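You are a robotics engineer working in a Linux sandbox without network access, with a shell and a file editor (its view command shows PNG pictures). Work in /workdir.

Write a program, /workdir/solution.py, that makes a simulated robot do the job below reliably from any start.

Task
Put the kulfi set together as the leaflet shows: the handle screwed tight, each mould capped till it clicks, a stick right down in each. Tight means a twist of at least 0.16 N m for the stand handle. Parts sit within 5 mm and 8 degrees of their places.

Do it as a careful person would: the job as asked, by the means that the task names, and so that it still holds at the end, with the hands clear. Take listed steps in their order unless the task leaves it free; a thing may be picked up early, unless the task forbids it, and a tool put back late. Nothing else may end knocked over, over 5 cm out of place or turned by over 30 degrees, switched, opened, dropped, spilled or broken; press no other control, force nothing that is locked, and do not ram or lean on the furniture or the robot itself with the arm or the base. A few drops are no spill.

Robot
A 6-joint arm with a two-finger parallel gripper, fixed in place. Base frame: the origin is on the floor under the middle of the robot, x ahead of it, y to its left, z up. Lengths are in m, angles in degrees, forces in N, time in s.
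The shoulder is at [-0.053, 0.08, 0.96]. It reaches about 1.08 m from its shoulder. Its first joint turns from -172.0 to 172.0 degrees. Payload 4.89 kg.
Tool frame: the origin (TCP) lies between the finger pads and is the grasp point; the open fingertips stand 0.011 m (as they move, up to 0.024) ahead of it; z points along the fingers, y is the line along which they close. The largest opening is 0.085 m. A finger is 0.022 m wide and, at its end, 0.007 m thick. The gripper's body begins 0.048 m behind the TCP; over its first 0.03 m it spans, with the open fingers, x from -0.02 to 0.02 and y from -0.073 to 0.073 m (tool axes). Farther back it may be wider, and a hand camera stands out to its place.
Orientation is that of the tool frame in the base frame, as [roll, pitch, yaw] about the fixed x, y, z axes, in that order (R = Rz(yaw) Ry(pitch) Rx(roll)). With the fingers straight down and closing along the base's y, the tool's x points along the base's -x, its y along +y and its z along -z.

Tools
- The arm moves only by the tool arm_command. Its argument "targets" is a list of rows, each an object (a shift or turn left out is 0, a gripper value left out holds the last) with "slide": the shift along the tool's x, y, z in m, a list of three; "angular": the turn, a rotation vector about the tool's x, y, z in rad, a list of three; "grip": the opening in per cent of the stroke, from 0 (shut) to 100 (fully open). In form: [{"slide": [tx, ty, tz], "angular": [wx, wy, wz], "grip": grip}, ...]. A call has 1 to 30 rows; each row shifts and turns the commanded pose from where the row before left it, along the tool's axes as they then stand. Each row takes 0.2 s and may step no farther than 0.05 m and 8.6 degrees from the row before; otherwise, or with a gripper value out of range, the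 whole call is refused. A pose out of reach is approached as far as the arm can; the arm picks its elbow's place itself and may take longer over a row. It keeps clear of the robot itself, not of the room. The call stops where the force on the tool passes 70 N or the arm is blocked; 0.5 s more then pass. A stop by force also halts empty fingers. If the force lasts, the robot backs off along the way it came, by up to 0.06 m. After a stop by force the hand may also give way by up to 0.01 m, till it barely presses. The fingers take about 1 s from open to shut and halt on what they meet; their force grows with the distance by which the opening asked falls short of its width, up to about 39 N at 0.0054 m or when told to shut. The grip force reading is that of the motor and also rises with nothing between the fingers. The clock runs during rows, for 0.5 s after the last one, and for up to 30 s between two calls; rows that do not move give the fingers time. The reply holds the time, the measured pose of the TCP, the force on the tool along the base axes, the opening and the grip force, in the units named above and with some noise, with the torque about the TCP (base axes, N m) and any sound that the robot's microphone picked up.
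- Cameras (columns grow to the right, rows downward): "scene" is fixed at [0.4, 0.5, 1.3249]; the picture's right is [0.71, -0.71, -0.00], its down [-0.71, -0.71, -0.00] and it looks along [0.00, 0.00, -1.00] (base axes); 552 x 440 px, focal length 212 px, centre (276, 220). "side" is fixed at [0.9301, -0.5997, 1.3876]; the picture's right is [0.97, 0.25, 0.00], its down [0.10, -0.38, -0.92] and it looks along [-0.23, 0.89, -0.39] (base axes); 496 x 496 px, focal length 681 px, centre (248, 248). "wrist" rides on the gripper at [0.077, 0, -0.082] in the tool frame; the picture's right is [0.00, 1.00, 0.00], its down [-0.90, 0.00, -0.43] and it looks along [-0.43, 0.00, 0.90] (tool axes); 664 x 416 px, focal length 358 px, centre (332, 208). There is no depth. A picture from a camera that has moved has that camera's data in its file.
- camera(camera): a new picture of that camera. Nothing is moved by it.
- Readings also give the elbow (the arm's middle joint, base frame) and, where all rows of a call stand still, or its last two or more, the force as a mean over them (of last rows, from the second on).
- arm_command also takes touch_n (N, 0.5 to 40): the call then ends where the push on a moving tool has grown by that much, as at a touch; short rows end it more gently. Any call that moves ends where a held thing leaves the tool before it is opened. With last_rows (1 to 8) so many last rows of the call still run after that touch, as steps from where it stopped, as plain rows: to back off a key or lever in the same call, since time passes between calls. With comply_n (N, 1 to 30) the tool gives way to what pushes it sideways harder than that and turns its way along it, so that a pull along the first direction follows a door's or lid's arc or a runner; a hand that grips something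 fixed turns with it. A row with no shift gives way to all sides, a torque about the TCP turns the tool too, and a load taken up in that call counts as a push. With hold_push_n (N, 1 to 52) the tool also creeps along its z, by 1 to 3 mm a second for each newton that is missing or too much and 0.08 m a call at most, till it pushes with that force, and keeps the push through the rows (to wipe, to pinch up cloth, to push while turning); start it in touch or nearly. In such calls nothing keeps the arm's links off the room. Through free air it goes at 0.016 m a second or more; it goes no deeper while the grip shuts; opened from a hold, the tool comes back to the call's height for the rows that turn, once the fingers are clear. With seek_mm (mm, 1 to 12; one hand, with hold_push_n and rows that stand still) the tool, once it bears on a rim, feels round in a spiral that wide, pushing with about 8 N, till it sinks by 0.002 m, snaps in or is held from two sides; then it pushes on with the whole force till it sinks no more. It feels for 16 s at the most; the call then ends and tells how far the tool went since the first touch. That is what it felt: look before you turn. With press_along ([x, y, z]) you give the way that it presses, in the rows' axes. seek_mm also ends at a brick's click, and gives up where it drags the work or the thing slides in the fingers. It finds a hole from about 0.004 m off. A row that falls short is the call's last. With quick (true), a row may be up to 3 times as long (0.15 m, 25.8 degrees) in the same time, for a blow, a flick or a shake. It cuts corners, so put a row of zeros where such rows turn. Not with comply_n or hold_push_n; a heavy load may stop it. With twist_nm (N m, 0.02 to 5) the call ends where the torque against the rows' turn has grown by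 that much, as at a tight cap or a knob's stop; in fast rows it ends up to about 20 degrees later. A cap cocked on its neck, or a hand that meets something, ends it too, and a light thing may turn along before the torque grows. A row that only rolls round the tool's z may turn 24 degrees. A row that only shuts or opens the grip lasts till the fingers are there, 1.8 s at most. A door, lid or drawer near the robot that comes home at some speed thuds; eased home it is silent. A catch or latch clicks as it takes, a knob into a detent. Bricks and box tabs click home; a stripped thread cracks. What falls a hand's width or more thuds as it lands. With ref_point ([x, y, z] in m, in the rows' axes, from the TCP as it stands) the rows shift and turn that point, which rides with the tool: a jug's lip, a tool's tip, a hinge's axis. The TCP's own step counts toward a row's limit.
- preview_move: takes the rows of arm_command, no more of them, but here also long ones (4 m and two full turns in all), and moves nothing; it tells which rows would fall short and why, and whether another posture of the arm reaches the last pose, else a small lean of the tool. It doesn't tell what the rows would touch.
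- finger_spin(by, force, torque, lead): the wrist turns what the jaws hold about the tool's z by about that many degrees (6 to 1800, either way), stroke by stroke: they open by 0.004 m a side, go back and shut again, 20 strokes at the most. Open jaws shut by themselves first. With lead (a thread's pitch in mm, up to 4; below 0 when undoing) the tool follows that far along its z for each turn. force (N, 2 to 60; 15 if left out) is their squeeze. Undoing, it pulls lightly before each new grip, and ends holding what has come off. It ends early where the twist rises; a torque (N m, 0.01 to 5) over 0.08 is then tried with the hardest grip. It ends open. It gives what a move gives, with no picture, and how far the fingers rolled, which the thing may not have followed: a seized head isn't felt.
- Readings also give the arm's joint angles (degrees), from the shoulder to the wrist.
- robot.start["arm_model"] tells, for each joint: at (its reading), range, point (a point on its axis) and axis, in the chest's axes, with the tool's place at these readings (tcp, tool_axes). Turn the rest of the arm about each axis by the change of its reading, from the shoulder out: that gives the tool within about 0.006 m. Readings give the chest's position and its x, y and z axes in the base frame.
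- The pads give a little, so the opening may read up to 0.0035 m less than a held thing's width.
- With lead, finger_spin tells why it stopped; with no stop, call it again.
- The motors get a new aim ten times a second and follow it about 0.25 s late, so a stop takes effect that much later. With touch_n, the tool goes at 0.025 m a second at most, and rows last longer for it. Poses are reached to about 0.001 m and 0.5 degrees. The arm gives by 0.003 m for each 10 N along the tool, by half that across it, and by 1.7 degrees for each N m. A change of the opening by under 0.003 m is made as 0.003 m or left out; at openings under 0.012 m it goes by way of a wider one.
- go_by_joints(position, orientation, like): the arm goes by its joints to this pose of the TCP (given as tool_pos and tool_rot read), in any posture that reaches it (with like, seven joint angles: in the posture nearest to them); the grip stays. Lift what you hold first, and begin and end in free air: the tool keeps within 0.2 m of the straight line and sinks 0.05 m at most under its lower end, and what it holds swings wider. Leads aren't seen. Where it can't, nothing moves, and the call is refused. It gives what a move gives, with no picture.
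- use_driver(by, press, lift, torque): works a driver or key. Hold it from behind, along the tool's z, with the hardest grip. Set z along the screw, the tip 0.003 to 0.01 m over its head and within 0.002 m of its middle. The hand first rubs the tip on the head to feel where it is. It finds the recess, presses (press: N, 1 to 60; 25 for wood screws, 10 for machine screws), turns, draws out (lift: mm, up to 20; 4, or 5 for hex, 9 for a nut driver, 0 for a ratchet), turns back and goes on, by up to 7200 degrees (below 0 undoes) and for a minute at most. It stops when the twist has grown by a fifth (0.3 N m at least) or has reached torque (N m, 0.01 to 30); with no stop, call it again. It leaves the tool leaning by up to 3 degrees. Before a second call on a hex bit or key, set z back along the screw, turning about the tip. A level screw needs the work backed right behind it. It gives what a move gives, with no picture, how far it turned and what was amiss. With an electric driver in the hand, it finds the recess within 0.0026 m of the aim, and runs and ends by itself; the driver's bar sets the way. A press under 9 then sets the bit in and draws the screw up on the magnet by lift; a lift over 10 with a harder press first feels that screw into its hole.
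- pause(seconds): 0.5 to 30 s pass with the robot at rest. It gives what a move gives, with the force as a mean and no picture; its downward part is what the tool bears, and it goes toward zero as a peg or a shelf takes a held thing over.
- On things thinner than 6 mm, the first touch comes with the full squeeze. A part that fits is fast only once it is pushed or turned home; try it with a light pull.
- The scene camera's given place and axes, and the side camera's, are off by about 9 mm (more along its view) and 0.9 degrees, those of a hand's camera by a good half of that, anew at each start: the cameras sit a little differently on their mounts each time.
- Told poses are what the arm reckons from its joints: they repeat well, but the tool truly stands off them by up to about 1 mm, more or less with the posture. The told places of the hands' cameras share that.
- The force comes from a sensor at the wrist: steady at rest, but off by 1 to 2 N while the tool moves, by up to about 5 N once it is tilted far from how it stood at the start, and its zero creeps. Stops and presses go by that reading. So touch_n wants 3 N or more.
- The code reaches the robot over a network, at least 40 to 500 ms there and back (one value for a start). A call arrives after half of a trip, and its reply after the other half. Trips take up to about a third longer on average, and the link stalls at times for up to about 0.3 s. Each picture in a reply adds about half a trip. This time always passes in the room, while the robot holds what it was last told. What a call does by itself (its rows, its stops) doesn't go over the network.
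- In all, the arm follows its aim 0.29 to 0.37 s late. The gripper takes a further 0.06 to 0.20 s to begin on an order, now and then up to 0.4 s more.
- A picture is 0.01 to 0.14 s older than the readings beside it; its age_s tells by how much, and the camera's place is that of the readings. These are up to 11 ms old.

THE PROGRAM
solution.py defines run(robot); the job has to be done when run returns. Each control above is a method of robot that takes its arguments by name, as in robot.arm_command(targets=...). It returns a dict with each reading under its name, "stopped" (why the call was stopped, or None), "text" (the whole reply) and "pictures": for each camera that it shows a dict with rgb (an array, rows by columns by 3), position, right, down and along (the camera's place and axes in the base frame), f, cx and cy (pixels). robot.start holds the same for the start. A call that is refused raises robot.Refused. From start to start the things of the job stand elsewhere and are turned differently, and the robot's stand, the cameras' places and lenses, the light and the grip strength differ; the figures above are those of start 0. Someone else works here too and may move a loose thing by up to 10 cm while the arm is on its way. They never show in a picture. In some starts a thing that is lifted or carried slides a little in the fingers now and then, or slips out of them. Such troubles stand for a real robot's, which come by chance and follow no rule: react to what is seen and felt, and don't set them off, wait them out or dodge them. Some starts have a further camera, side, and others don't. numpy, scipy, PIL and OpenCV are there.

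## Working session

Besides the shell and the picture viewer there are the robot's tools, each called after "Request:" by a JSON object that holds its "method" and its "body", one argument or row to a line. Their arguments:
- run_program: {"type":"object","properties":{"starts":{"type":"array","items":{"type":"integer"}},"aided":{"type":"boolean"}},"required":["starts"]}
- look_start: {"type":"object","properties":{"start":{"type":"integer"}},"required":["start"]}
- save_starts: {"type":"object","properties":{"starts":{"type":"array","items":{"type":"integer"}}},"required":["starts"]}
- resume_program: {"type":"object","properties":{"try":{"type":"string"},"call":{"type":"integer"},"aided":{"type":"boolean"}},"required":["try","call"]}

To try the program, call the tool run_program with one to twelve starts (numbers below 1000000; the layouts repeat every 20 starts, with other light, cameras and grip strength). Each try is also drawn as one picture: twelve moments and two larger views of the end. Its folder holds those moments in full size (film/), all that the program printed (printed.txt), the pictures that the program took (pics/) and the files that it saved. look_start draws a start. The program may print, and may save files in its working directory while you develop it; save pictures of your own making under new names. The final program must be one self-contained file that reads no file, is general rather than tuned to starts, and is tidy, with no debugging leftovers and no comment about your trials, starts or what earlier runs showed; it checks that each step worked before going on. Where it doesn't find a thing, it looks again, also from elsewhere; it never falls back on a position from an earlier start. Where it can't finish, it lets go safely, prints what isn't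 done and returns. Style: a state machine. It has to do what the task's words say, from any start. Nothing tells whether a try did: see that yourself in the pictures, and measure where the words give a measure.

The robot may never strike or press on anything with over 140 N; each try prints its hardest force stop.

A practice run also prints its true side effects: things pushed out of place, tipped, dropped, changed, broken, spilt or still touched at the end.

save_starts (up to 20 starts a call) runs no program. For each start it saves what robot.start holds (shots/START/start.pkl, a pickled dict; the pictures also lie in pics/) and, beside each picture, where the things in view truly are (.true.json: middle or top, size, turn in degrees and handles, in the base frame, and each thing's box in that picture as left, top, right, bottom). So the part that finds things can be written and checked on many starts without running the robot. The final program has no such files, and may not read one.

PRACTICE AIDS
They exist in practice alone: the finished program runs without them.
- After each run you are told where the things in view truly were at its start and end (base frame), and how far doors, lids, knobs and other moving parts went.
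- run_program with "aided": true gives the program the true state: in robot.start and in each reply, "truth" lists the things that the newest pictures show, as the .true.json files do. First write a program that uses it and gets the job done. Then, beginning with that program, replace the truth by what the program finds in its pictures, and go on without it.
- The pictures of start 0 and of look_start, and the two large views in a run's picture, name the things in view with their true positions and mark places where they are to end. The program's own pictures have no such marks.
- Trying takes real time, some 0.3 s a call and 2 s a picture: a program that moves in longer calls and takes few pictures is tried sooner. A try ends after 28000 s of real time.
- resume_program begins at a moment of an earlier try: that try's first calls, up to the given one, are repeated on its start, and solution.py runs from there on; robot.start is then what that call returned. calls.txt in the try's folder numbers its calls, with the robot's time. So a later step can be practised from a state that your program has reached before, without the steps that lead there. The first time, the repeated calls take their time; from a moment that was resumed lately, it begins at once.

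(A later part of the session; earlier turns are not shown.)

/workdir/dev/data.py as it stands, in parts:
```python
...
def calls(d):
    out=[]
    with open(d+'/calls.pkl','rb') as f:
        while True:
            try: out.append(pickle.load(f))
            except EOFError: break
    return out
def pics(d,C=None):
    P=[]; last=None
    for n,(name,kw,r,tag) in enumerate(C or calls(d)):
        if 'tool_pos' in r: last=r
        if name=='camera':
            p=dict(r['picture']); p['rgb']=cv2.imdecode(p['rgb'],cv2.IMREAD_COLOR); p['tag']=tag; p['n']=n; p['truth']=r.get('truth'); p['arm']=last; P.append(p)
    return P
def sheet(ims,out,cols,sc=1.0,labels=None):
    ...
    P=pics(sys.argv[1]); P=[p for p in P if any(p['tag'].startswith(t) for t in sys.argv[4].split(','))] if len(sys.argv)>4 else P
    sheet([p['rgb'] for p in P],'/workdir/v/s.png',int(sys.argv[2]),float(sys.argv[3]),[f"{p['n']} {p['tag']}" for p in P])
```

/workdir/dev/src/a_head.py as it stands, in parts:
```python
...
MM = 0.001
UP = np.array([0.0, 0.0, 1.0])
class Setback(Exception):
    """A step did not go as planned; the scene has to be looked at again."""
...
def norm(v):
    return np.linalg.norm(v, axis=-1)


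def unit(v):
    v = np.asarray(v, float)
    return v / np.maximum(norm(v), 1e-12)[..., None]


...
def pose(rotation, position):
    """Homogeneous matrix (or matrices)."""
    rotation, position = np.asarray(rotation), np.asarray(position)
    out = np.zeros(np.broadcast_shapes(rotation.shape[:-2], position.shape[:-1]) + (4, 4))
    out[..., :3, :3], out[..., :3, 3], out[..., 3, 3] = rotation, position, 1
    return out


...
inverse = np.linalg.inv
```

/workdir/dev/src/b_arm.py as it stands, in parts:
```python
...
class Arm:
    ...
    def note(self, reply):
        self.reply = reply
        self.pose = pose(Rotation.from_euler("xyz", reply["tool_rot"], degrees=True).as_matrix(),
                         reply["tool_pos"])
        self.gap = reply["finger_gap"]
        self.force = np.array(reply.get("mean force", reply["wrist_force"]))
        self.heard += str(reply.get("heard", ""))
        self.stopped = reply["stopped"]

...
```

Request:
{"method": "run_program", "body": {
  "starts": [110,111,112,113,114,115,116,117,118,119],
  "aided": true
}}

```text
start 110: the program ran to its end; ended at 85 s after 51 calls; force stops 0; side effects: none; picture: runs/010_start110/film.png
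truly, at the start (base frame, m): kulfi stand middle [0.474, 0.617, 0.796], turned 109.0 degrees; mould plate middle [0.123, 0.888, 0.787], turned -154.0 degrees; kulfi mould middle [0.652, 0.299, 0.805], turned -48.0 degrees; bamboo stick middle [0.185, 0.694, 0.83], turned -44.0 degrees; kulfi mould middle [0.705, 0.347, 0.805], turned -48.0 degrees; bamboo stick middle [0.213, 0.722, 0.83], turned -44.0 degrees; kulfi mould middle [0.759, 0.395, 0.805], turned -48.0 degrees; bamboo stick middle [0.241, 0.751, 0.83], turned -44.0 degrees; kulfi mould middle [0.721, 0.232, 0.805], turned 114.0 degrees; bamboo stick middle [0.212, 0.667, 0.83], turned -44.0 degrees; kulfi mould middle [0.755, 0.292, 0.805], turned -48.0 degrees; bamboo stick middle [0.24, 0.696, 0.83], turned -44.0 degrees; kulfi mould middle [0.83, 0.352, 0.805], turned 173.0 degrees; bamboo stick middle [0.268, 0.724, 0.83], turned -44.0 degrees; stand handle middle [0.354, 0.777, 0.778], turned -42.0 degrees; mould cap middle [0.553, 0.409, 0.779], turned -48.0 degrees
truly, at the end (base frame, m): kulfi stand middle [0.474, 0.617, 0.796], turned 109.0 degrees; mould plate middle [0.123, 0.888, 0.787], turned -154.0 degrees; kulfi mould middle [0.652, 0.299, 0.805], turned -48.0 degrees; bamboo stick middle [0.185, 0.694, 0.83], turned -44.0 degrees; kulfi mould middle [0.705, 0.347, 0.805], turned -48.0 degrees; bamboo stick middle [0.213, 0.722, 0.83], turned -44.0 degrees; kulfi mould middle [0.759, 0.395, 0.805], turned -48.0 degrees; bamboo stick middle [0.241, 0.751, 0.83], turned -44.0 degrees; kulfi mould middle [0.721, 0.232, 0.805], turned 114.0 degrees; bamboo stick middle [0.212, 0.667, 0.83], turned -44.0 degrees; kulfi mould middle [0.755, 0.292, 0.805], turned -48.0 degrees; bamboo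 stick middle [0.24, 0.696, 0.83], turned -44.0 degrees; kulfi mould middle [0.83, 0.352, 0.805], turned 173.0 degrees; bamboo stick middle [0.268, 0.724, 0.83], turned -44.0 degrees; stand handle middle [0.354, 0.777, 0.778], turned -42.0 degrees; mould cap middle [0.553, 0.409, 0.779], turned -48.0 degrees

start 111: the program ran to its end; ended at 121 s after 58 calls; force stops 0; side effects: none; picture: runs/010_start111/film.png
truly, at the start (base frame, m): kulfi stand middle [0.52, 0.577, 0.796], turned 60.0 degrees; mould plate middle [0.228, 0.815, 0.787], turned -50.0 degrees; kulfi mould middle [0.669, 0.251, 0.805], turned -44.0 degrees; bamboo stick middle [0.234, 0.646, 0.83], turned -44.0 degrees; kulfi mould middle [0.728, 0.31, 0.805], turned 153.0 degrees; bamboo stick middle [0.261, 0.674, 0.83], turned -44.0 degrees; kulfi mould middle [0.768, 0.355, 0.805], turned -44.0 degrees; bamboo stick middle [0.289, 0.703, 0.83], turned -44.0 degrees; kulfi mould middle [0.722, 0.2, 0.805], turned -44.0 degrees; bamboo stick middle [0.261, 0.619, 0.83], turned -44.0 degrees; kulfi mould middle [0.772, 0.252, 0.805], turned -44.0 degrees; bamboo stick middle [0.289, 0.648, 0.83], turned -44.0 degrees; kulfi mould middle [0.895, 0.271, 0.776], turned 40.0 degrees; bamboo stick middle [0.316, 0.677, 0.83], turned -44.0 degrees; stand handle middle [0.343, 0.719, 0.781], turned -32.0 degrees; mould cap middle [0.562, 0.353, 0.779], turned -44.0 degrees
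truly, at the end (base frame, m): kulfi stand middle [0.52, 0.577, 0.796], turned 60.0 degrees; mould plate middle [0.228, 0.815, 0.787], turned -50.0 degrees; kulfi mould middle [0.669, 0.251, 0.805], turned -44.0 degrees; bamboo stick middle [0.234, 0.646, 0.83], turned -44.0 degrees; kulfi mould middle [0.728, 0.31, 0.805], turned 153.0 degrees; bamboo stick middle [0.261, 0.674, 0.83], turned -44.0 degrees; kulfi mould middle [0.768, 0.355, 0.805], turned -44.0 degrees; bamboo stick middle [0.289, 0.703, 0.83], turned -44.0 degrees; kulfi mould middle [0.722, 0.2, 0.805], turned -44.0 degrees; bamboo stick middle [0.261, 0.619, 0.83], turned -44.0 degrees; kulfi mould middle [0.772, 0.252, 0.805], turned -44.0 degrees; bamboo stick middle [0.289, 0.648, 0.83], turned -44.0 degrees; kulfi mould middle [0.895, 0.271, 0.776], turned 40.0 degrees; bamboo stick middle [0.316, 0.677, 0.83], turned -44.0 degrees; stand handle middle [0.343, 0.719, 0.781], turned -32.0 degrees; mould cap middle [0.562, 0.353, 0.779], turned -44.0 degrees

start 112: the program ran to its end; ended at 105 s after 58 calls; force stops 0; side effects: none; picture: runs/010_start112/film.png
truly, at the start (base frame, m): kulfi stand middle [0.421, 0.739, 0.796], turned 45.0 degrees; mould plate middle [0.073, 0.944, 0.786], turned 167.0 degrees; kulfi mould middle [0.581, 0.362, 0.805], turned 31.0 degrees; bamboo stick middle [0.177, 0.79, 0.83], turned -47.0 degrees; kulfi mould middle [0.641, 0.448, 0.805], turned -45.0 degrees; bamboo stick middle [0.206, 0.817, 0.83], turned -47.0 degrees; kulfi mould middle [0.703, 0.522, 0.805], turned 39.0 degrees; bamboo stick middle [0.236, 0.844, 0.83], turned -47.0 degrees; kulfi mould middle [0.683, 0.275, 0.776], turned 34.0 degrees;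 bamboo stick middle [0.203, 0.762, 0.83], turned -47.0 degrees; kulfi mould middle [0.765, 0.36, 0.776], turned -156.0 degrees; bamboo stick middle [0.232, 0.789, 0.83], turned -47.0 degrees; kulfi mould middle [0.759, 0.478, 0.805], turned -53.0 degrees; bamboo stick middle [0.261, 0.816, 0.83], turned -47.0 degrees; stand handle middle [0.273, 0.9, 0.781], turned -76.0 degrees; mould cap middle [0.468, 0.485, 0.779], turned -110.0 degrees
truly, at the end (base frame, m): kulfi stand middle [0.421, 0.739, 0.796], turned 45.0 degrees; mould plate middle [0.073, 0.944, 0.786], turned 167.0 degrees; kulfi mould middle [0.581, 0.362, 0.805], turned 31.0 degrees; bamboo stick middle [0.177, 0.79, 0.83], turned -47.0 degrees; kulfi mould middle [0.641, 0.448, 0.805], turned -45.0 degrees; bamboo stick middle [0.206, 0.817, 0.83], turned -47.0 degrees; kulfi mould middle [0.703, 0.522, 0.805], turned 39.0 degrees; bamboo stick middle [0.236, 0.844, 0.83], turned -47.0 degrees; kulfi mould middle [0.683, 0.275, 0.776], turned 34.0 degrees; bamboo stick middle [0.203, 0.762, 0.83], turned -47.0 degrees; kulfi mould middle [0.765, 0.36, 0.776], turned -156.0 degrees; bamboo stick middle [0.232, 0.789, 0.83], turned -47.0 degrees; kulfi mould middle [0.759, 0.478, 0.805], turned -53.0 degrees; bamboo stick middle [0.261, 0.816, 0.83], turned -47.0 degrees; stand handle middle [0.273, 0.9, 0.781], turned -76.0 degrees; mould cap middle [0.468, 0.485, 0.779], turned -110.0 degrees

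start 113: the program ran to its end; ended at 92 s after 51 calls; force stops 0; side effects: none; picture: runs/010_start113/film.png
truly, at the start (base frame, m): kulfi stand middle [0.407, 0.657, 0.796], turned -142.0 degrees; mould plate middle [0.031, 0.909, 0.782], turned -135.0 degrees; kulfi mould middle [0.555, 0.361, 0.805], turned -45.0 degrees; bamboo stick middle [0.151, 0.735, 0.83], turned -49.0 degrees; kulfi mould middle [0.606, 0.412, 0.805], turned -45.0 degrees; bamboo stick middle [0.181, 0.761, 0.83], turned -49.0 degrees; kulfi mould middle [0.66, 0.478, 0.805], turned 80.0 degrees; bamboo stick middle [0.211, 0.787, 0.83], turned -49.0 degrees; kulfi mould middle [0.59, 0.285, 0.805], turned -158.0 degrees; bamboo stick middle [0.176, 0.706, 0.83], turned -49.0 degrees; kulfi mould middle [0.658, 0.36, 0.805], turned -45.0 degrees; bamboo stick middle [0.206, 0.732, 0.83], turned -49.0 degrees; kulfi mould middle [0.698, 0.422, 0.805], turned -139.0 degrees; bamboo stick middle [0.236, 0.759, 0.83], turned -49.0 degrees; stand handle middle [0.251, 0.803, 0.781], turned -51.0 degrees; mould cap middle [0.433, 0.436, 0.779], turned 133.0 degrees
truly, at the end (base frame, m): kulfi stand middle [0.407, 0.657, 0.796], turned -142.0 degrees; mould plate middle [0.031, 0.909, 0.782], turned -135.0 degrees; kulfi mould middle [0.555, 0.361, 0.805], turned -45.0 degrees; bamboo stick middle [0.151, 0.735, 0.83], turned -49.0 degrees; kulfi mould middle [0.606, 0.412, 0.805], turned -45.0 degrees; bamboo stick middle [0.181, 0.761, 0.83], turned -49.0 degrees; kulfi mould middle [0.66, 0.478, 0.805], turned 80.0 degrees; bamboo stick middle [0.211, 0.787, 0.83], turned -49.0 degrees; kulfi mould middle [0.59, 0.285, 0.805], turned -158.0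 degrees; bamboo stick middle [0.176, 0.706, 0.83], turned -49.0 degrees; kulfi mould middle [0.658, 0.36, 0.805], turned -45.0 degrees; bamboo stick middle [0.206, 0.732, 0.83], turned -49.0 degrees; kulfi mould middle [0.698, 0.422, 0.805], turned -139.0 degrees; bamboo stick middle [0.236, 0.759, 0.83], turned -49.0 degrees; stand handle middle [0.251, 0.803, 0.781], turned -51.0 degrees; mould cap middle [0.433, 0.436, 0.779], turned 133.0 degrees

start 114: the program ran to its end; ended at 89 s after 51 calls; force stops 0; side effects: none; picture: runs/010_start114/film.png
truly, at the start (base frame, m): kulfi stand middle [0.412, 0.624, 0.796], turned 64.0 degrees; mould plate middle [0.157, 0.905, 0.787], turned -114.0 degrees; kulfi mould middle [0.604, 0.338, 0.805], turned -44.0 degrees; bamboo stick middle [0.198, 0.706, 0.83], turned -48.0 degrees; kulfi mould middle [0.654, 0.39, 0.805], turned -44.0 degrees; bamboo stick middle [0.228, 0.732, 0.83], turned -48.0 degrees; kulfi mould middle [0.704, 0.442, 0.805], turned -44.0 degrees; bamboo stick middle [0.257, 0.759, 0.83], turned -48.0 degrees; kulfi mould middle [0.635, 0.284, 0.805], turned 61.0 degrees; bamboo stick middle [0.223, 0.677, 0.83], turned -48.0 degrees; kulfi mould middle [0.707, 0.339, 0.805], turned -44.0 degrees; bamboo stick middle [0.253, 0.704, 0.83], turned -48.0 degrees; kulfi mould middle [0.757, 0.391, 0.805], turned -44.0 degrees; bamboo stick middle [0.283, 0.731, 0.83], turned -48.0 degrees; stand handle middle [0.295, 0.815, 0.781], turned 60.0 degrees; mould cap middle [0.472, 0.453, 0.779], turned 101.0 degrees
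truly, at the end (base frame, m): kulfi stand middle [0.412, 0.624, 0.796], turned 64.0 degrees; mould plate middle [0.157, 0.905, 0.787], turned -114.0 degrees; kulfi mould middle [0.604, 0.338, 0.805], turned -44.0 degrees; bamboo stick middle [0.198, 0.706, 0.83], turned -48.0 degrees; kulfi mould middle [0.654, 0.39, 0.805], turned -44.0 degrees; bamboo stick middle [0.228, 0.732, 0.83], turned -48.0 degrees; kulfi mould middle [0.704, 0.442, 0.805], turned -44.0 degrees; bamboo stick middle [0.257, 0.759, 0.83], turned -48.0 degrees; kulfi mould middle [0.635, 0.284, 0.805], turned 61.0 degrees; bamboo stick middle [0.223, 0.677, 0.83], turned -48.0 degrees; kulfi mould middle [0.707, 0.339, 0.805], turned -44.0 degrees; bamboo stick middle [0.253, 0.704, 0.83], turned -48.0 degrees; kulfi mould middle [0.757, 0.391, 0.805], turned -44.0 degrees; bamboo stick middle [0.283, 0.731, 0.83], turned -48.0 degrees; stand handle middle [0.295, 0.815, 0.781], turned 60.0 degrees; mould cap middle [0.472, 0.453, 0.779], turned 101.0 degrees

start 115: the program ran to its end; ended at 102 s after 58 calls; force stops 0; side effects: none; picture: runs/010_start115/film.png
truly, at the start (base frame, m): kulfi stand middle [0.569, 0.613, 0.796], turned 46.0 degrees; mould plate middle [0.263, 0.935, 0.785], turned -138.0 degrees; kulfi mould middle [0.733, 0.309, 0.805], turned -48.0 degrees; bamboo stick middle [0.329, 0.734, 0.83], turned -46.0 degrees; kulfi mould middle [0.787, 0.357, 0.805], turned -48.0 degrees; bamboo stick middle [0.358, 0.762, 0.83], turned -46.0 degrees; kulfi mould middle [0.859, 0.433, 0.805], turned 143.0 degrees; bamboo stick middle [0.386, 0.79, 0.83], turned -46.0 degrees; kulfi mould middle [0.79, 0.223, 0.805], turned -176.0 degrees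; bamboo stick middle [0.356, 0.707, 0.83], turned -46.0 degrees; kulfi mould middle [0.87, 0.307, 0.805], turned 17.0 degrees; bamboo stick middle [0.384, 0.735, 0.83], turned -46.0 degrees; kulfi mould middle [0.968, 0.377, 0.776], turned -84.0 degrees; bamboo stick middle [0.413, 0.763, 0.83], turned -46.0 degrees; stand handle middle [0.485, 0.783, 0.776], turned -8.0 degrees; mould cap middle [0.599, 0.392, 0.777], turned 139.0 degrees
truly, at the end (base frame, m): kulfi stand middle [0.569, 0.613, 0.796], turned 46.0 degrees; mould plate middle [0.263, 0.935, 0.785], turned -138.0 degrees; kulfi mould middle [0.733, 0.309, 0.805], turned -48.0 degrees; bamboo stick middle [0.329, 0.734, 0.83], turned -46.0 degrees; kulfi mould middle [0.787, 0.357, 0.805], turned -48.0 degrees; bamboo stick middle [0.358, 0.762, 0.83], turned -46.0 degrees; kulfi mould middle [0.859, 0.433, 0.805], turned 143.0 degrees; bamboo stick middle [0.386, 0.79, 0.83], turned -46.0 degrees; kulfi mould middle [0.79, 0.223, 0.805], turned -176.0 degrees; bamboo stick middle [0.356, 0.707, 0.83], turned -46.0 degrees; kulfi mould middle [0.87, 0.307, 0.805], turned 17.0 degrees; bamboo stick middle [0.384, 0.735, 0.83], turned -46.0 degrees; kulfi mould middle [0.968, 0.377, 0.776], turned -84.0 degrees; bamboo stick middle [0.413, 0.763, 0.83], turned -46.0 degrees; stand handle middle [0.485, 0.783, 0.776], turned -8.0 degrees; mould cap middle [0.599, 0.392, 0.777], turned 139.0 degrees

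start 116: the program ran to its end; ended at 90 s after 51 calls; force stops 0; side effects: none; picture: runs/010_start116/film.png
truly, at the start (base frame, m): kulfi stand middle [0.584, 0.679, 0.796], turned -32.0 degrees; mould plate middle [0.312, 0.904, 0.787], turned -59.0 degrees; kulfi mould middle [0.749, 0.312, 0.805], turned -46.0 degrees; bamboo stick middle [0.337, 0.707, 0.83], turned -47.0 degrees; kulfi mould middle [0.801, 0.363, 0.805], turned -46.0 degrees; bamboo stick middle [0.367, 0.734, 0.83], turned -47.0 degrees; kulfi mould middle [0.852, 0.413, 0.805], turned -46.0 degrees; bamboo stick middle [0.396, 0.761, 0.83], turned -47.0 degrees; kulfi mould middle [0.779, 0.248, 0.805], turned 161.0 degrees; bamboo stick middle [0.363, 0.679, 0.83], turned -47.0 degrees; kulfi mould middle [0.858, 0.321, 0.805], turned -149.0 degrees; bamboo stick middle [0.392, 0.706, 0.83], turned -47.0 degrees; kulfi mould middle [0.904, 0.36, 0.805], turned -46.0 degrees; bamboo stick middle [0.422, 0.734, 0.83], turned -47.0 degrees; stand handle middle [0.432, 0.794, 0.781], turned -29.0 degrees; mould cap middle [0.591, 0.431, 0.776], turned 11.0 degrees
truly, at the end (base frame, m): kulfi stand middle [0.584, 0.679, 0.796], turned -32.0 degrees; mould plate middle [0.312, 0.904, 0.787], turned -59.0 degrees; kulfi mould middle [0.749, 0.312, 0.805], turned -46.0 degrees; bamboo stick middle [0.337, 0.707, 0.83], turned -47.0 degrees; kulfi mould middle [0.801, 0.363, 0.805], turned -46.0 degrees; bamboo stick middle [0.367, 0.734, 0.83], turned -47.0 degrees; kulfi mould middle [0.852, 0.413, 0.805], turned -46.0 degrees; bamboo stick middle [0.396, 0.761, 0.83], turned -47.0 degrees; kulfi mould middle [0.779, 0.248, 0.805], turned 161.0 degrees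; bamboo stick middle [0.363, 0.679, 0.83], turned -47.0 degrees; kulfi mould middle [0.858, 0.321, 0.805], turned -149.0 degrees; bamboo stick middle [0.392, 0.706, 0.83], turned -47.0 degrees; kulfi mould middle [0.904, 0.36, 0.805], turned -46.0 degrees; bamboo stick middle [0.422, 0.734, 0.83], turned -47.0 degrees; stand handle middle [0.432, 0.794, 0.781], turned -29.0 degrees; mould cap middle [0.591, 0.431, 0.776], turned 11.0 degrees

start 117: the program ran to its end; ended at 105 s after 58 calls; force stops 0; side effects: none; picture: runs/010_start117/film.png
truly, at the start (base frame, m): kulfi stand middle [0.54, 0.635, 0.796], turned 31.0 degrees; mould plate middle [0.267, 0.849, 0.787], turned -150.0 degrees; kulfi mould middle [0.656, 0.276, 0.805], turned -30.0 degrees; bamboo stick middle [0.301, 0.674, 0.83], turned -45.0 degrees; kulfi mould middle [0.725, 0.348, 0.805], turned 54.0 degrees; bamboo stick middle [0.329, 0.702, 0.83], turned -45.0 degrees; kulfi mould middle [0.804, 0.428, 0.805], turned 154.0 degrees; bamboo stick middle [0.357, 0.731, 0.83], turned -45.0 degrees; kulfi mould middle [0.771, 0.216, 0.797], turned -123.0 degrees; bamboo stick middle [0.328, 0.647, 0.83], turned -45.0 degrees; kulfi mould middle [0.797, 0.314, 0.805], turned 65.0 degrees; bamboo stick middle [0.356, 0.676, 0.83], turned -45.0 degrees; kulfi mould middle [0.872, 0.418, 0.776], turned 142.0 degrees; bamboo stick middle [0.384, 0.704, 0.83], turned -45.0 degrees; stand handle middle [0.455, 0.79, 0.778], turned 72.0 degrees; mould cap middle [0.575, 0.419, 0.779], turned 125.0 degrees
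truly, at the end (base frame, m): kulfi stand middle [0.54, 0.635, 0.796], turned 31.0 degrees; mould plate middle [0.267, 0.849, 0.787], turned -150.0 degrees; kulfi mould middle [0.656, 0.276, 0.805], turned -30.0 degrees; bamboo stick middle [0.301, 0.674, 0.83], turned -45.0 degrees; kulfi mould middle [0.725, 0.348, 0.805], turned 54.0 degrees; bamboo stick middle [0.329, 0.702, 0.83], turned -45.0 degrees; kulfi mould middle [0.804, 0.428, 0.805], turned 154.0 degrees; bamboo stick middle [0.357, 0.731, 0.83], turned -45.0 degrees; kulfi mould middle [0.771, 0.216, 0.797], turned -123.0 degrees; bamboo stick middle [0.328, 0.647, 0.83], turned -45.0 degrees; kulfi mould middle [0.797, 0.314, 0.805], turned 65.0 degrees; bamboo stick middle [0.356, 0.676, 0.83], turned -45.0 degrees; kulfi mould middle [0.872, 0.418, 0.776], turned 142.0 degrees; bamboo stick middle [0.384, 0.704, 0.83], turned -45.0 degrees; stand handle middle [0.455, 0.79, 0.778], turned 72.0 degrees; mould cap middle [0.575, 0.419, 0.779], turned 125.0 degrees

start 118: the program ran to its end; ended at 105 s after 58 calls; force stops 0; side effects: none; picture: runs/010_start118/film.png
truly, at the start (base frame, m): kulfi stand middle [0.48, 0.657, 0.796], turned -50.0 degrees; mould plate middle [0.12, 0.838, 0.784], turned 176.0 degrees; kulfi mould middle [0.623, 0.286, 0.805], turned -43.0 degrees; bamboo stick middle [0.222, 0.66, 0.83], turned -46.0 degrees; kulfi mould middle [0.672, 0.339, 0.805], turned -43.0 degrees; bamboo stick middle [0.25, 0.687, 0.83], turned -46.0 degrees; kulfi mould middle [0.721, 0.392, 0.805], turned -43.0 degrees; bamboo stick middle [0.279, 0.715, 0.83], turned -46.0 degrees; kulfi mould middle [0.665, 0.221, 0.805], turned 165.0 degrees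; bamboo stick middle [0.248, 0.632, 0.83], turned -46.0 degrees; kulfi mould middle [0.767, 0.277, 0.805], turned -103.0 degrees; bamboo stick middle [0.277, 0.66, 0.83], turned -46.0 degrees; kulfi mould middle [0.86, 0.364, 0.776], turned 146.0 degrees; bamboo stick middle [0.306, 0.687, 0.83], turned -46.0 degrees; stand handle middle [0.316, 0.738, 0.781], turned 125.0 degrees; mould cap middle [0.514, 0.387, 0.779], turned -43.0 degrees
truly, at the end (base frame, m): kulfi stand middle [0.48, 0.657, 0.796], turned -50.0 degrees; mould plate middle [0.12, 0.838, 0.784], turned 176.0 degrees; kulfi mould middle [0.623, 0.286, 0.805], turned -43.0 degrees; bamboo stick middle [0.222, 0.66, 0.83], turned -46.0 degrees; kulfi mould middle [0.672, 0.339, 0.805], turned -43.0 degrees; bamboo stick middle [0.25, 0.687, 0.83], turned -46.0 degrees; kulfi mould middle [0.721, 0.392, 0.805], turned -43.0 degrees; bamboo stick middle [0.279, 0.715, 0.83], turned -46.0 degrees; kulfi mould middle [0.665, 0.221, 0.805], turned 165.0 degrees; bamboo stick middle [0.248, 0.632, 0.83], turned -46.0 degrees; kulfi mould middle [0.767, 0.277, 0.805], turned -103.0 degrees; bamboo stick middle [0.277, 0.66, 0.83], turned -46.0 degrees; kulfi mould middle [0.86, 0.364, 0.776], turned 146.0 degrees; bamboo stick middle [0.306, 0.687, 0.83], turned -46.0 degrees; stand handle middle [0.316, 0.738, 0.781], turned 125.0 degrees; mould cap middle [0.514, 0.387, 0.779], turned -43.0 degrees

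start 119: the program ran to its end; ended at 80 s after 51 calls; force stops 0; side effects: none; picture: runs/010_start119/film.png
truly, at the start (base frame, m): kulfi stand middle [0.451, 0.592, 0.796], turned 41.0 degrees; mould plate middle [0.165, 0.876, 0.781], turned 47.0 degrees; kulfi mould middle [0.616, 0.259, 0.805], turned -57.0 degrees; bamboo stick middle [0.249, 0.649, 0.83], turned -43.0 degrees; kulfi mould middle [0.677, 0.338, 0.805], turned -52.0 degrees; bamboo stick middle [0.277, 0.678, 0.83], turned -43.0 degrees; kulfi mould middle [0.734, 0.382, 0.805], turned -52.0 degrees; bamboo stick middle [0.304, 0.707, 0.83], turned -43.0 degrees; kulfi mould middle [0.673, 0.206, 0.805], turned -59.0 degrees; bamboo stick middle [0.277, 0.622, 0.83], turned -43.0 degrees; kulfi mould middle [0.723, 0.258, 0.805], turned -140.0 degrees; bamboo stick middle [0.304, 0.651, 0.83], turned -43.0 degrees; kulfi mould middle [0.797, 0.322, 0.805], turned 80.0 degrees; bamboo stick middle [0.332, 0.681, 0.83], turned -43.0 degrees; stand handle middle [0.344, 0.801, 0.778], turned 169.0 degrees; mould cap middle [0.483, 0.403, 0.777], turned -146.0 degrees
truly, at the end (base frame, m): kulfi stand middle [0.451, 0.592, 0.796], turned 41.0 degrees; mould plate middle [0.165, 0.876, 0.781], turned 47.0 degrees; kulfi mould middle [0.616, 0.259, 0.805], turned -57.0 degrees; bamboo stick middle [0.249, 0.649, 0.83], turned -43.0 degrees; kulfi mould middle [0.677, 0.338, 0.805], turned -52.0 degrees; bamboo stick middle [0.277, 0.678, 0.83], turned -43.0 degrees; kulfi mould middle [0.734, 0.382, 0.805], turned -52.0 degrees; bamboo stick middle [0.304, 0.707, 0.83], turned -43.0 degrees; kulfi mould middle [0.673, 0.206, 0.805], turned -59.0 degrees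; bamboo stick middle [0.277, 0.622, 0.83], turned -43.0 degrees; kulfi mould middle [0.723, 0.258, 0.805], turned -140.0 degrees; bamboo stick middle [0.304, 0.651, 0.83], turned -43.0 degrees; kulfi mould middle [0.797, 0.322, 0.805], turned 80.0 degrees; bamboo stick middle [0.332, 0.681, 0.83], turned -43.0 degrees; stand handle middle [0.344, 0.801, 0.778], turned 169.0 degrees; mould cap middle [0.483, 0.403, 0.777], turned -146.0 degrees
```

```bash
cd /workdir/dev; cat > src/c_view.py <<'E'
# ---------------------------------------------------------------- pictures

class View:
    """A picture of the wrist camera with the place it was taken from."""

    def __init__(self, picture, tool, gap):
        self.rgb = np.ascontiguousarray(picture["rgb"][..., :3], np.uint8)
        self.grey = cv2.cvtColor(self.rgb, cv2.COLOR_RGB2GRAY)
        self.focal = picture["f"]
        self.centre = np.array([picture["cx"], picture["cy"]]) - 0.5
        self.size = np.array(self.grey.shape[::-1])
        axes = np.column_stack([picture["right"], picture["down"], picture["along"]])
        self.told = pose(Rotation.from_matrix(axes).as_matrix(), picture["position"])
        self.tool, self.gap = tool, gap
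        self.mount(np.eye(4))

    def mount(self, correction):
        self.pose = self.told @ correction
        self.eye = self.pose[:3, 3]

    def project(self, points):
        local = (points - self.eye) @ self.pose[:3, :3]
        return self.centre + self.focal * local[..., :2] / np.maximum(local[..., 2:], 0.005)

    def rays(self, pixels):
        flat = (np.asarray(pixels, float) - self.centre) / self.focal
        return unit(np.concatenate([flat, np.ones_like(flat[..., :1])], -1) @ self.pose[:3, :3].T)

    def on_level(self, pixels, height):
        rays = self.rays(pixels)
        return self.eye + rays * ((height - self.eye[2]) / np.minimum(rays[..., 2:], -0.05))


def sample(image, pixels):
    """The image's values at any array of pixel places; zero outside of it."""
    flat = np.asarray(pixels, np.float32).reshape(-1, 2)
    count = len(flat)
    flat = np.resize(flat, (count // 1024 + 1, 1024, 2))
    values = cv2.remap(image, flat, None, cv2.INTER_LINEAR)
    return values.reshape(-1, *image.shape[2:])[:count].reshape(pixels.shape[:-1] + image.shape[2:])


def calibrate(views, height):
    """The wrist camera's true seat on its mount and the table's height, from the cloth's pattern."""
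    sift, matcher = cv2.SIFT_create(900), cv2.BFMatcher()
    features = []
    for view in views:
        view.mount(np.eye(4))
        keys, descriptors = sift.detectAndCompute(view.grey, None)
        features.append((np.array([key.pt for key in keys]).reshape(-1, 2) - 0.25, descriptors))
    pairs = []
    for (a, (at_a, of_a)), (b, (at_b, of_b)) in itertools.combinations(zip(views, features), 2):
        if norm(a.eye - b.eye) > 0.45 or min(len(at_a), len(at_b)) < 20:
            continue
        found = np.array([(m.queryIdx, m.trainIdx) for m, n in matcher.knnMatch(of_a, of_b, k=2)
                          if m.distance < 0.8 * n.distance], int).reshape(-1, 2)
        p, q = at_a[found[:, 0]], at_b[found[:, 1]]
        near = norm(a.on_level(p, height) - b.on_level(q, height)) < 0.06
        if near.sum() >= 15:
            flat = cv2.findHomography(p[near], q[near], cv2.RANSAC, 1.2)[1].ravel() > 0
            if flat.sum() >= 15:
                pairs.append((a, b, p[near][flat][:120], q[near][flat][:120]))
    if len(pairs) < 4:
        raise Setback("too little of the table was seen to calibrate the camera")

    def correction(x):
        return pose(Rotation.from_rotvec(x[3:6]).as_matrix(), x[:3])

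    def misses(x):
        for view in views:
            view.mount(correction(x))
        return np.concatenate([(b.project(a.on_level(p, x[6])) - q).ravel() for a, b, p, q in pairs])

    fit = least_squares(misses, [0, 0, 0, 0, 0, 0, height], loss="soft_l1", f_scale=0.4, x_scale=0.01)
    misses(fit.x)
    return correction(fit.x), fit.x[6]


E
cat > lib.py <<'E'
import sys,glob,pickle,time,os
from data import *
for f in sorted(glob.glob('/workdir/dev/src/*.py')): exec(compile(open(f).read(),f,'exec'))
def rundir(s): return sorted(glob.glob(f'/workdir/runs/*_start{s}'))[-1] if not isinstance(s,str) else '/workdir/runs/'+s
def toolpose(r): return pose(Rotation.from_euler('xyz',r['tool_rot'],degrees=True).as_matrix(),r['tool_pos'])
def load(s,recal=False):
    d=rundir(s); C=calls(d); P=pics(d,C); V=[]
    for p in P:
        v=View(p,toolpose(p['arm']),p['arm']['finger_gap']); v.tag=p['tag']; v.n=p['n']; v.truth=p['truth']; V.append(v)
    f=d+'/cal.pkl'
    if recal or not os.path.exists(f): pickle.dump(calibrate([v for v in V if v.tag.startswith('survey')],0.76),open(f,'wb'))
    M,h=pickle.load(open(f,'rb'))
    for v in V: v.mount(M)
    T={}
    for v in V:
        for t in v.truth or []:
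            L=T.setdefault(t['name'],[])
            if not any(np.linalg.norm(np.array(t['centre'])-o['centre'])<0.015 for o in L): L.append(t)
    return V,h,T,M,C[0][2]
def patch(v,c,half,s=4,ex=None,ey=None):
    "picture resampled on a plane through c; s px per mm"
    a=(np.arange(int(2*half*s))+.5)/s-half
    if ex is None: ex,ey=np.array([1.,0,0]),np.array([0,1.,0])
    X=np.asarray(c)+MM*(a[None,:,None]*ex-a[:,None,None]*ey)
    return cv2.remap(v.rgb,v.project(X).astype(np.float32),None,cv2.INTER_CUBIC)
E
cat > t1.py <<'E'
from lib import *
for s in range(100,120):
    t=time.process_time(); V,h,T,M,st=load(s,True); t=time.process_time()-t
    M2,h2=calibrate(V,0.76)
    f=lambda M:(np.round(M[:3,3]*1000,1),np.round(np.degrees(Rotation.from_matrix(M[:3,:3]).as_rotvec()),2))
    print(s,round(t,1),round(V[0].focal),V[0].size,round(h,4),*f(M),'| all:',round(h2,4),*f(inverse(M)@M2))
E
python t1.py
```

```text
100 1.6 358 [664 416] 0.7685 [-0.7  2.6 -0.2] [ 0.51 -0.03 -0.29] | all: 0.7594 [-0.4 -2.4  7.9] [-0.04  0.02 -0.  ]
101 1.8 358 [664 416] 0.7674 [ 0.6 -0.  -4.3] [0.15 0.05 0.4 ] | all: 0.7597 [-0.3 -1.8  6.7] [-0.01  0.01  0.01]
102 1.6 358 [664 416] 0.7523 [-1.6  9.9  6.7] [-0.29 -0.05  0.13] | all: 0.7597 [ 0.5  1.6 -6.7] [-0.01 -0.03  0.01]
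103 1.6 358 [664 416] 0.7805 [ -4.6   9.4 -23.1] [-0.24 -0.03 -0.31] | all: 0.7601 [-0.1 -4.9 17.8] [-0.03 -0.03  0.01]
104 1.6 358 [664 416] 0.7514 [ 3.  -2.3  7.4] [-0.24  0.17  0.01] | all: 0.7611 [-0.2  2.8 -8.7] [0.07 0.04 0.  ]
105 1.5 358 [664 416] 0.777 [  0.2   7.2 -13.1] [-0.   -0.28 -0.03] | all: 0.7597 [-0.7 -3.6 15. ] [ 0.03  0.05 -0.  ]
106 1.6 358 [664 416] 0.7664 [-0.3 -3.2  0.5] [-0.53 -0.03  0.5 ] | all: 0.7581 [-0.4 -2.4  7.1] [-0.05  0.02  0.  ]
107 1.7 358 [664 416] 0.7698 [  0.4  -1.8 -13.7] [-0.03  0.27 -0.15] | all: 0.7591 [-0.2 -2.6  9.4] [-0.02 -0.01  0.02]
108 1.5 358 [664 416] 0.7701 [ 1.5  2.4 -4.9] [-0.31  0.05  0.09] | all: 0.759 [-0.5 -2.9  9.7] [-0.04  0.03  0.01]
109 1.7 358 [664 416] 0.7626 [ 1.2 -0.2 -4.5] [-0.57  0.71 -0.46] | all: 0.7601 [ 0.4 -0.4  2.2] [ 0.02 -0.04 -0.  ]
110 1.7 358 [664 416] 0.7684 [ 5.   1.6 -2.3] [ 0.1  -0.1   0.32] | all: 0.7603 [ 0.1 -1.7  7.4] [ 0.01 -0.03  0.01]
111 1.7 358 [664 416] 0.7749 [ 1.   6.3 -3.7] [ 0.03  0.16 -0.23] | all: 0.7607 [-0.6 -2.6 12.6] [0.07 0.02 0.02]
112 1.7 358 [664 416] 0.7649 [-7.  -4.5 -3.8] [-0.33 -0.04  0.26] | all: 0.76 [-0.1 -1.3  4.2] [-0.03  0.    0.01]
113 1.6 358 [664 416] 0.7602 [-0.7 -6.1 -3.8] [-0.12 -0.01  0.11] | all: 0.7606 [-0.3  0.2 -0.5] [ 0.02  0.03 -0.01]
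114 1.4 358 [664 416] 0.7504 [-1.  -1.9  3.1] [0.48 0.13 0.52] | all: 0.7612 [-0.1  2.8 -9.7] [ 0.05  0.03 -0.01]
115 1.6 358 [664 416] 0.7603 [0.8 4.9 1.1] [-0.28 -0.24 -0.43] | all: 0.7612 [-0.1  0.7 -0.6] [ 0.06  0.01 -0.  ]
116 1.5 358 [664 416] 0.7709 [ 6.   7.2 -2.5] [ 0.22  0.   -0.  ] | all: 0.7621 [ 0.2 -1.2  8.2] [ 0.08 -0.03  0.01]
117 1.6 358 [664 416] 0.7575 [-2.6 -4.3  7.2] [-0.63  0.45 -0.23] | all: 0.7607 [ 0.5  1.3 -2.6] [ 0.06 -0.04  0.01]
118 1.7 358 [664 416] 0.7513 [-1.7 -9.1  3.6] [ 0.1  -0.43  0.65] | all: 0.7598 [ 0.3  1.9 -7.3] [-0.   -0.02 -0.  ]
119 1.6 358 [664 416] 0.752 [ 6.1 -2.   4.6] [ 0.12 -0.02 -0.17] | all: 0.76 [ 0.1  2.  -7. ] [0.02 0.   0.01]
```

```bash
cd /workdir/dev; sed -i "s/calibrate(\[v for v in V if v.tag.startswith('survey')\],0.76)/calibrate(V,0.76)/" lib.py; cat > t2.py <<'E'
from lib import *
ims=[];lab=[]
for s in range(100,120):
    V,h,T,M,st=load(s,True)
    for t in T['kulfi mould']:
        if t['tilt']>30:
            if len(ims)==0: print(t)
            c=np.array(t['centre']); 
            vs=[v for v in V if v.tag in('surveyA','surveyB','lying') and np.all(abs(v.project(c)-v.centre)<v.centre-10)]
            vs=vs[-7:]
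            for v in vs: ims.append(patch(v,c,60,1.6)); lab.append(f'{s} {v.tag}')
            for k in range(7-len(vs)): ims.append(np.zeros_like(ims[0])); lab.append('')
sheet(ims[:49],'/workdir/v/s.png',7,1,lab); sheet(ims[49:],'/workdir/v/s2.png',7,1,lab[49:])
E
python t2.py
```

```text
{'name': 'kulfi mould', 'centre': [0.935, 0.358, 0.776], 'size': [0.042, 0.042, 0.075], 'yaw': 139.0, 'tilt': 84, 'foot_top_z': [0.743, 0.81]}
```

View /workdir/v/s.png

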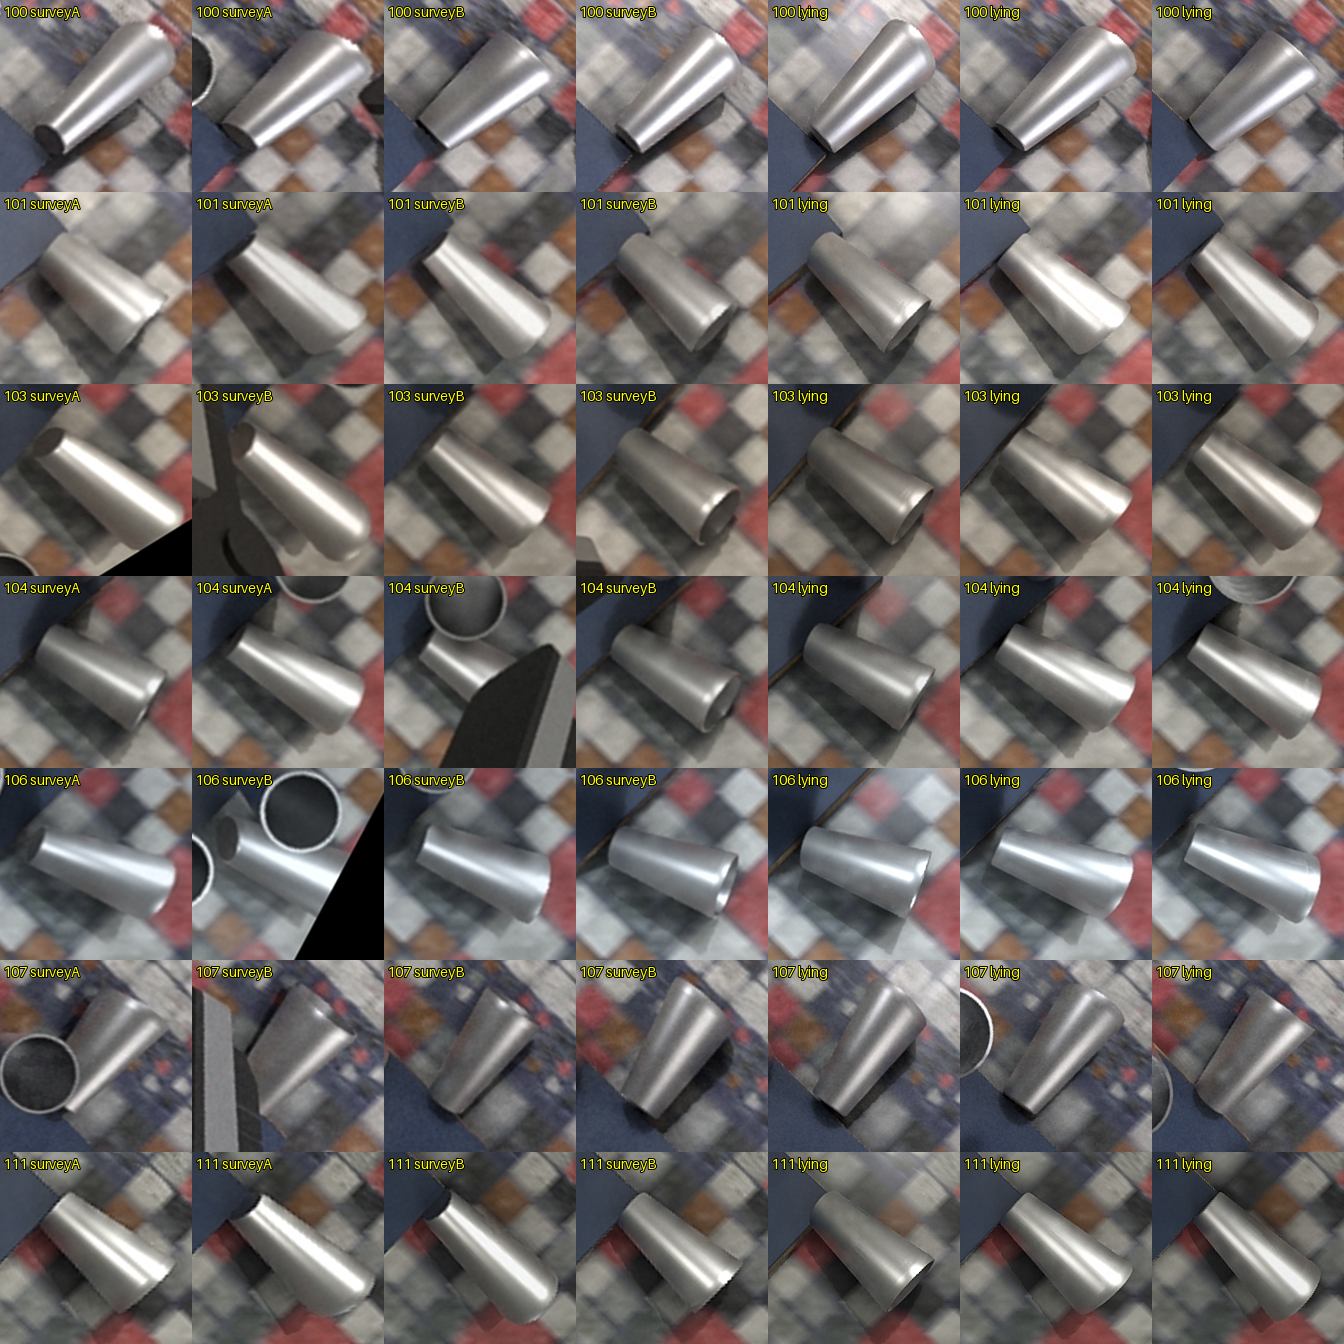

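```bash
cd /workdir/dev; python - <<'E'
import pickle,glob,json
from lib import *
V,h,T,M,st=load(113)
print({k:v[0] for k,v in T.items()})
print(json.load(open('/workdir/shots/0/pics/000_scene.true.json')) if os.path.exists('/workdir/shots/0/pics/000_scene.true.json') else glob.glob('/workdir/shots/0/**',recursive=True))
S=np.array([t['centre'] for t in T['bamboo stick']]); c=S.mean(0); u=np.linalg.svd(S-c)[2]; ex,ey=u[0],np.cross(UP,u[0])
ims=[];lab=[]
for z in (0.798,):
  for v in V:
    if v.tag=='handle':
        im=Image.fromarray(patch(v,[c[0],c[1],z],100,2.5,ex,ey)); d=ImageDraw.Draw(im,'RGBA')
        for k in range(0,201,20): d.line([k*2.5,0,k*2.5,500],fill=(0,255,255,80)); d.line([0,k*2.5,500,k*2.5],fill=(0,255,255,80))
        ims.append(im); lab.append(z)
sheet(ims,'/workdir/v/s.png',3,1,lab)
E
```

```text
{'kulfi stand': {'name': 'kulfi stand', 'centre': [0.407, 0.657, 0.796], 'size': [0.18, 0.18, 0.073], 'yaw': -142.0, 'tilt': 0, 'foot_top_z': [0.76, 0.833]}, 'mould plate': {'name': 'mould plate', 'centre': [0.031, 0.909, 0.782], 'size': [0.182, 0.179, 0.018], 'yaw': -135.0, 'tilt': 9, 'foot_top_z': [0.759, 0.805]}, 'kulfi mould': {'name': 'kulfi mould', 'centre': [0.555, 0.361, 0.805], 'size': [0.042, 0.042, 0.075], 'yaw': -45.0, 'tilt': 0, 'foot_top_z': [0.768, 0.843]}, 'bamboo stick': {'name': 'bamboo stick', 'centre': [0.151, 0.735, 0.83], 'size': [0.007, 0.007, 0.125], 'yaw': -49.0, 'tilt': 0, 'foot_top_z': [0.768, 0.893]}, 'stand handle': {'name': 'stand handle', 'centre': [0.251, 0.803, 0.781], 'size': [0.028, 0.028, 0.1], 'yaw': -51.0, 'tilt': 88, 'foot_top_z': [0.765, 0.797]}, 'mould cap': {'name': 'mould cap', 'centre': [0.433, 0.436, 0.779], 'size': [0.049, 0.049, 0.022], 'yaw': 133.0, 'tilt': 0, 'foot_top_z': [0.768, 0.79]}}
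{'time_s': 0.0, 'things': [{'name': 'kulfi stand', 'centre': [0.582, 0.657, 0.796], 'size': [0.18, 0.18, 0.073], 'yaw': 31.0, 'tilt': 0, 'foot_top_z': [0.76, 0.833], 'box': [257, 98, 325, 167]}, {'name': 'mould plate', 'centre': [0.22, 0.87, 0.784], 'size': [0.182, 0.179, 0.018], 'yaw': 56.0, 'tilt': 10, 'foot_top_z': [0.757, 0.811], 'box': [105, 132, 166, 202]}, {'name': 'kulfi mould', 'centre': [0.706, 0.271, 0.805], 'size': [0.042, 0.042, 0.075], 'yaw': -44.0, 'tilt': 0, 'foot_top_z': [0.768, 0.843], 'box': [424, 193, 462, 212]}, {'name': 'bamboo stick', 'centre': [0.305, 0.684, 0.83], 'size': [0.007, 0.007, 0.125], 'yaw': -46.0, 'tilt': 0, 'foot_top_z': [0.768, 0.893], 'box': [186, 188, 206, 197]}, {'name': 'kulfi mould', 'centre': [0.756, 0.323, 0.805], 'size': [0.042, 0.042, 0.075], 'yaw': -44.0, 'tilt': 0, 'foot_top_z': [0.768, 0.843], 'box': [424, 161, 462, 182]}, {'name': 'bamboo stick', 'centre': [0.334, 0.712, 0.83], 'size': [0.007, 0.007, 0.125], 'yaw': -46.0, 'tilt': 0, 'foot_top_z': [0.768, 0.893], 'box': [187, 169, 207, 181]}, {'name': 'kulfi mould', 'centre': [0.824, 0.371, 0.805], 'size': [0.042, 0.042, 0.075], 'yaw': -160.0, 'tilt': 0, 'foot_top_z': [0.768, 0.843], 'box': [430, 125, 469, 151]}, {'name': 'bamboo stick', 'centre': [0.363, 0.74, 0.83], 'size': [0.007, 0.007, 0.125], 'yaw': -46.0, 'tilt': 0, 'foot_top_z': [0.768, 0.893], 'box': [188, 149, 207, 165]}, {'name': 'kulfi mould', 'centre': [0.759, 0.22, 0.805], 'size': [0.042, 0.042, 0.075], 'yaw': -44.0, 'tilt': 0, 'foot_top_z': [0.768, 0.843], 'box': [459, 193, 495, 212]}, {'name': 'bamboo stick', 'centre': [0.332, 0.657, 0.83], 'size': [0.007, 0.007, 0.125], 'yaw': -46.0, 'tilt': 0, 'foot_top_z': [0.768, 0.893], 'box': [205, 189, 221, 198]}, {'name': 'kulfi mould', 'centre': [0.816, 0.249, 0.805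], 'size': [0.042, 0.042, 0.075], 'yaw': 42.0, 'tilt': 0, 'foot_top_z': [0.768, 0.843], 'box': [461, 167, 505, 187]}, {'name': 'bamboo stick', 'centre': [0.361, 0.685, 0.83], 'size': [0.007, 0.007, 0.125], 'yaw': -46.0, 'tilt': 0, 'foot_top_z': [0.768, 0.893], 'box': [206, 169, 222, 181]}, {'name': 'kulfi mould', 'centre': [0.935, 0.358, 0.776], 'size': [0.042, 0.042, 0.075], 'yaw': 139.0, 'tilt': 84, 'foot_top_z': [0.743, 0.81], 'box': [464, 99, 486, 135]}, {'name': 'bamboo stick', 'centre': [0.389, 0.712, 0.83], 'size': [0.007, 0.007, 0.125], 'yaw': -46.0, 'tilt': 0, 'foot_top_z': [0.768, 0.893], 'box': [206, 150, 222, 166]}, {'name': 'stand handle', 'centre': [0.403, 0.8, 0.781], 'size': [0.028, 0.028, 0.1], 'yaw': 5.0, 'tilt': 88, 'foot_top_z': [0.765, 0.797], 'box': [187, 120, 220, 154]}, {'name': 'mould cap', 'centre': [0.599, 0.374, 0.779], 'size': [0.049, 0.049, 0.022], 'yaw': -44.0, 'tilt': 0, 'foot_top_z': [0.768, 0.79], 'box': [362, 195, 383, 215]}]}
```

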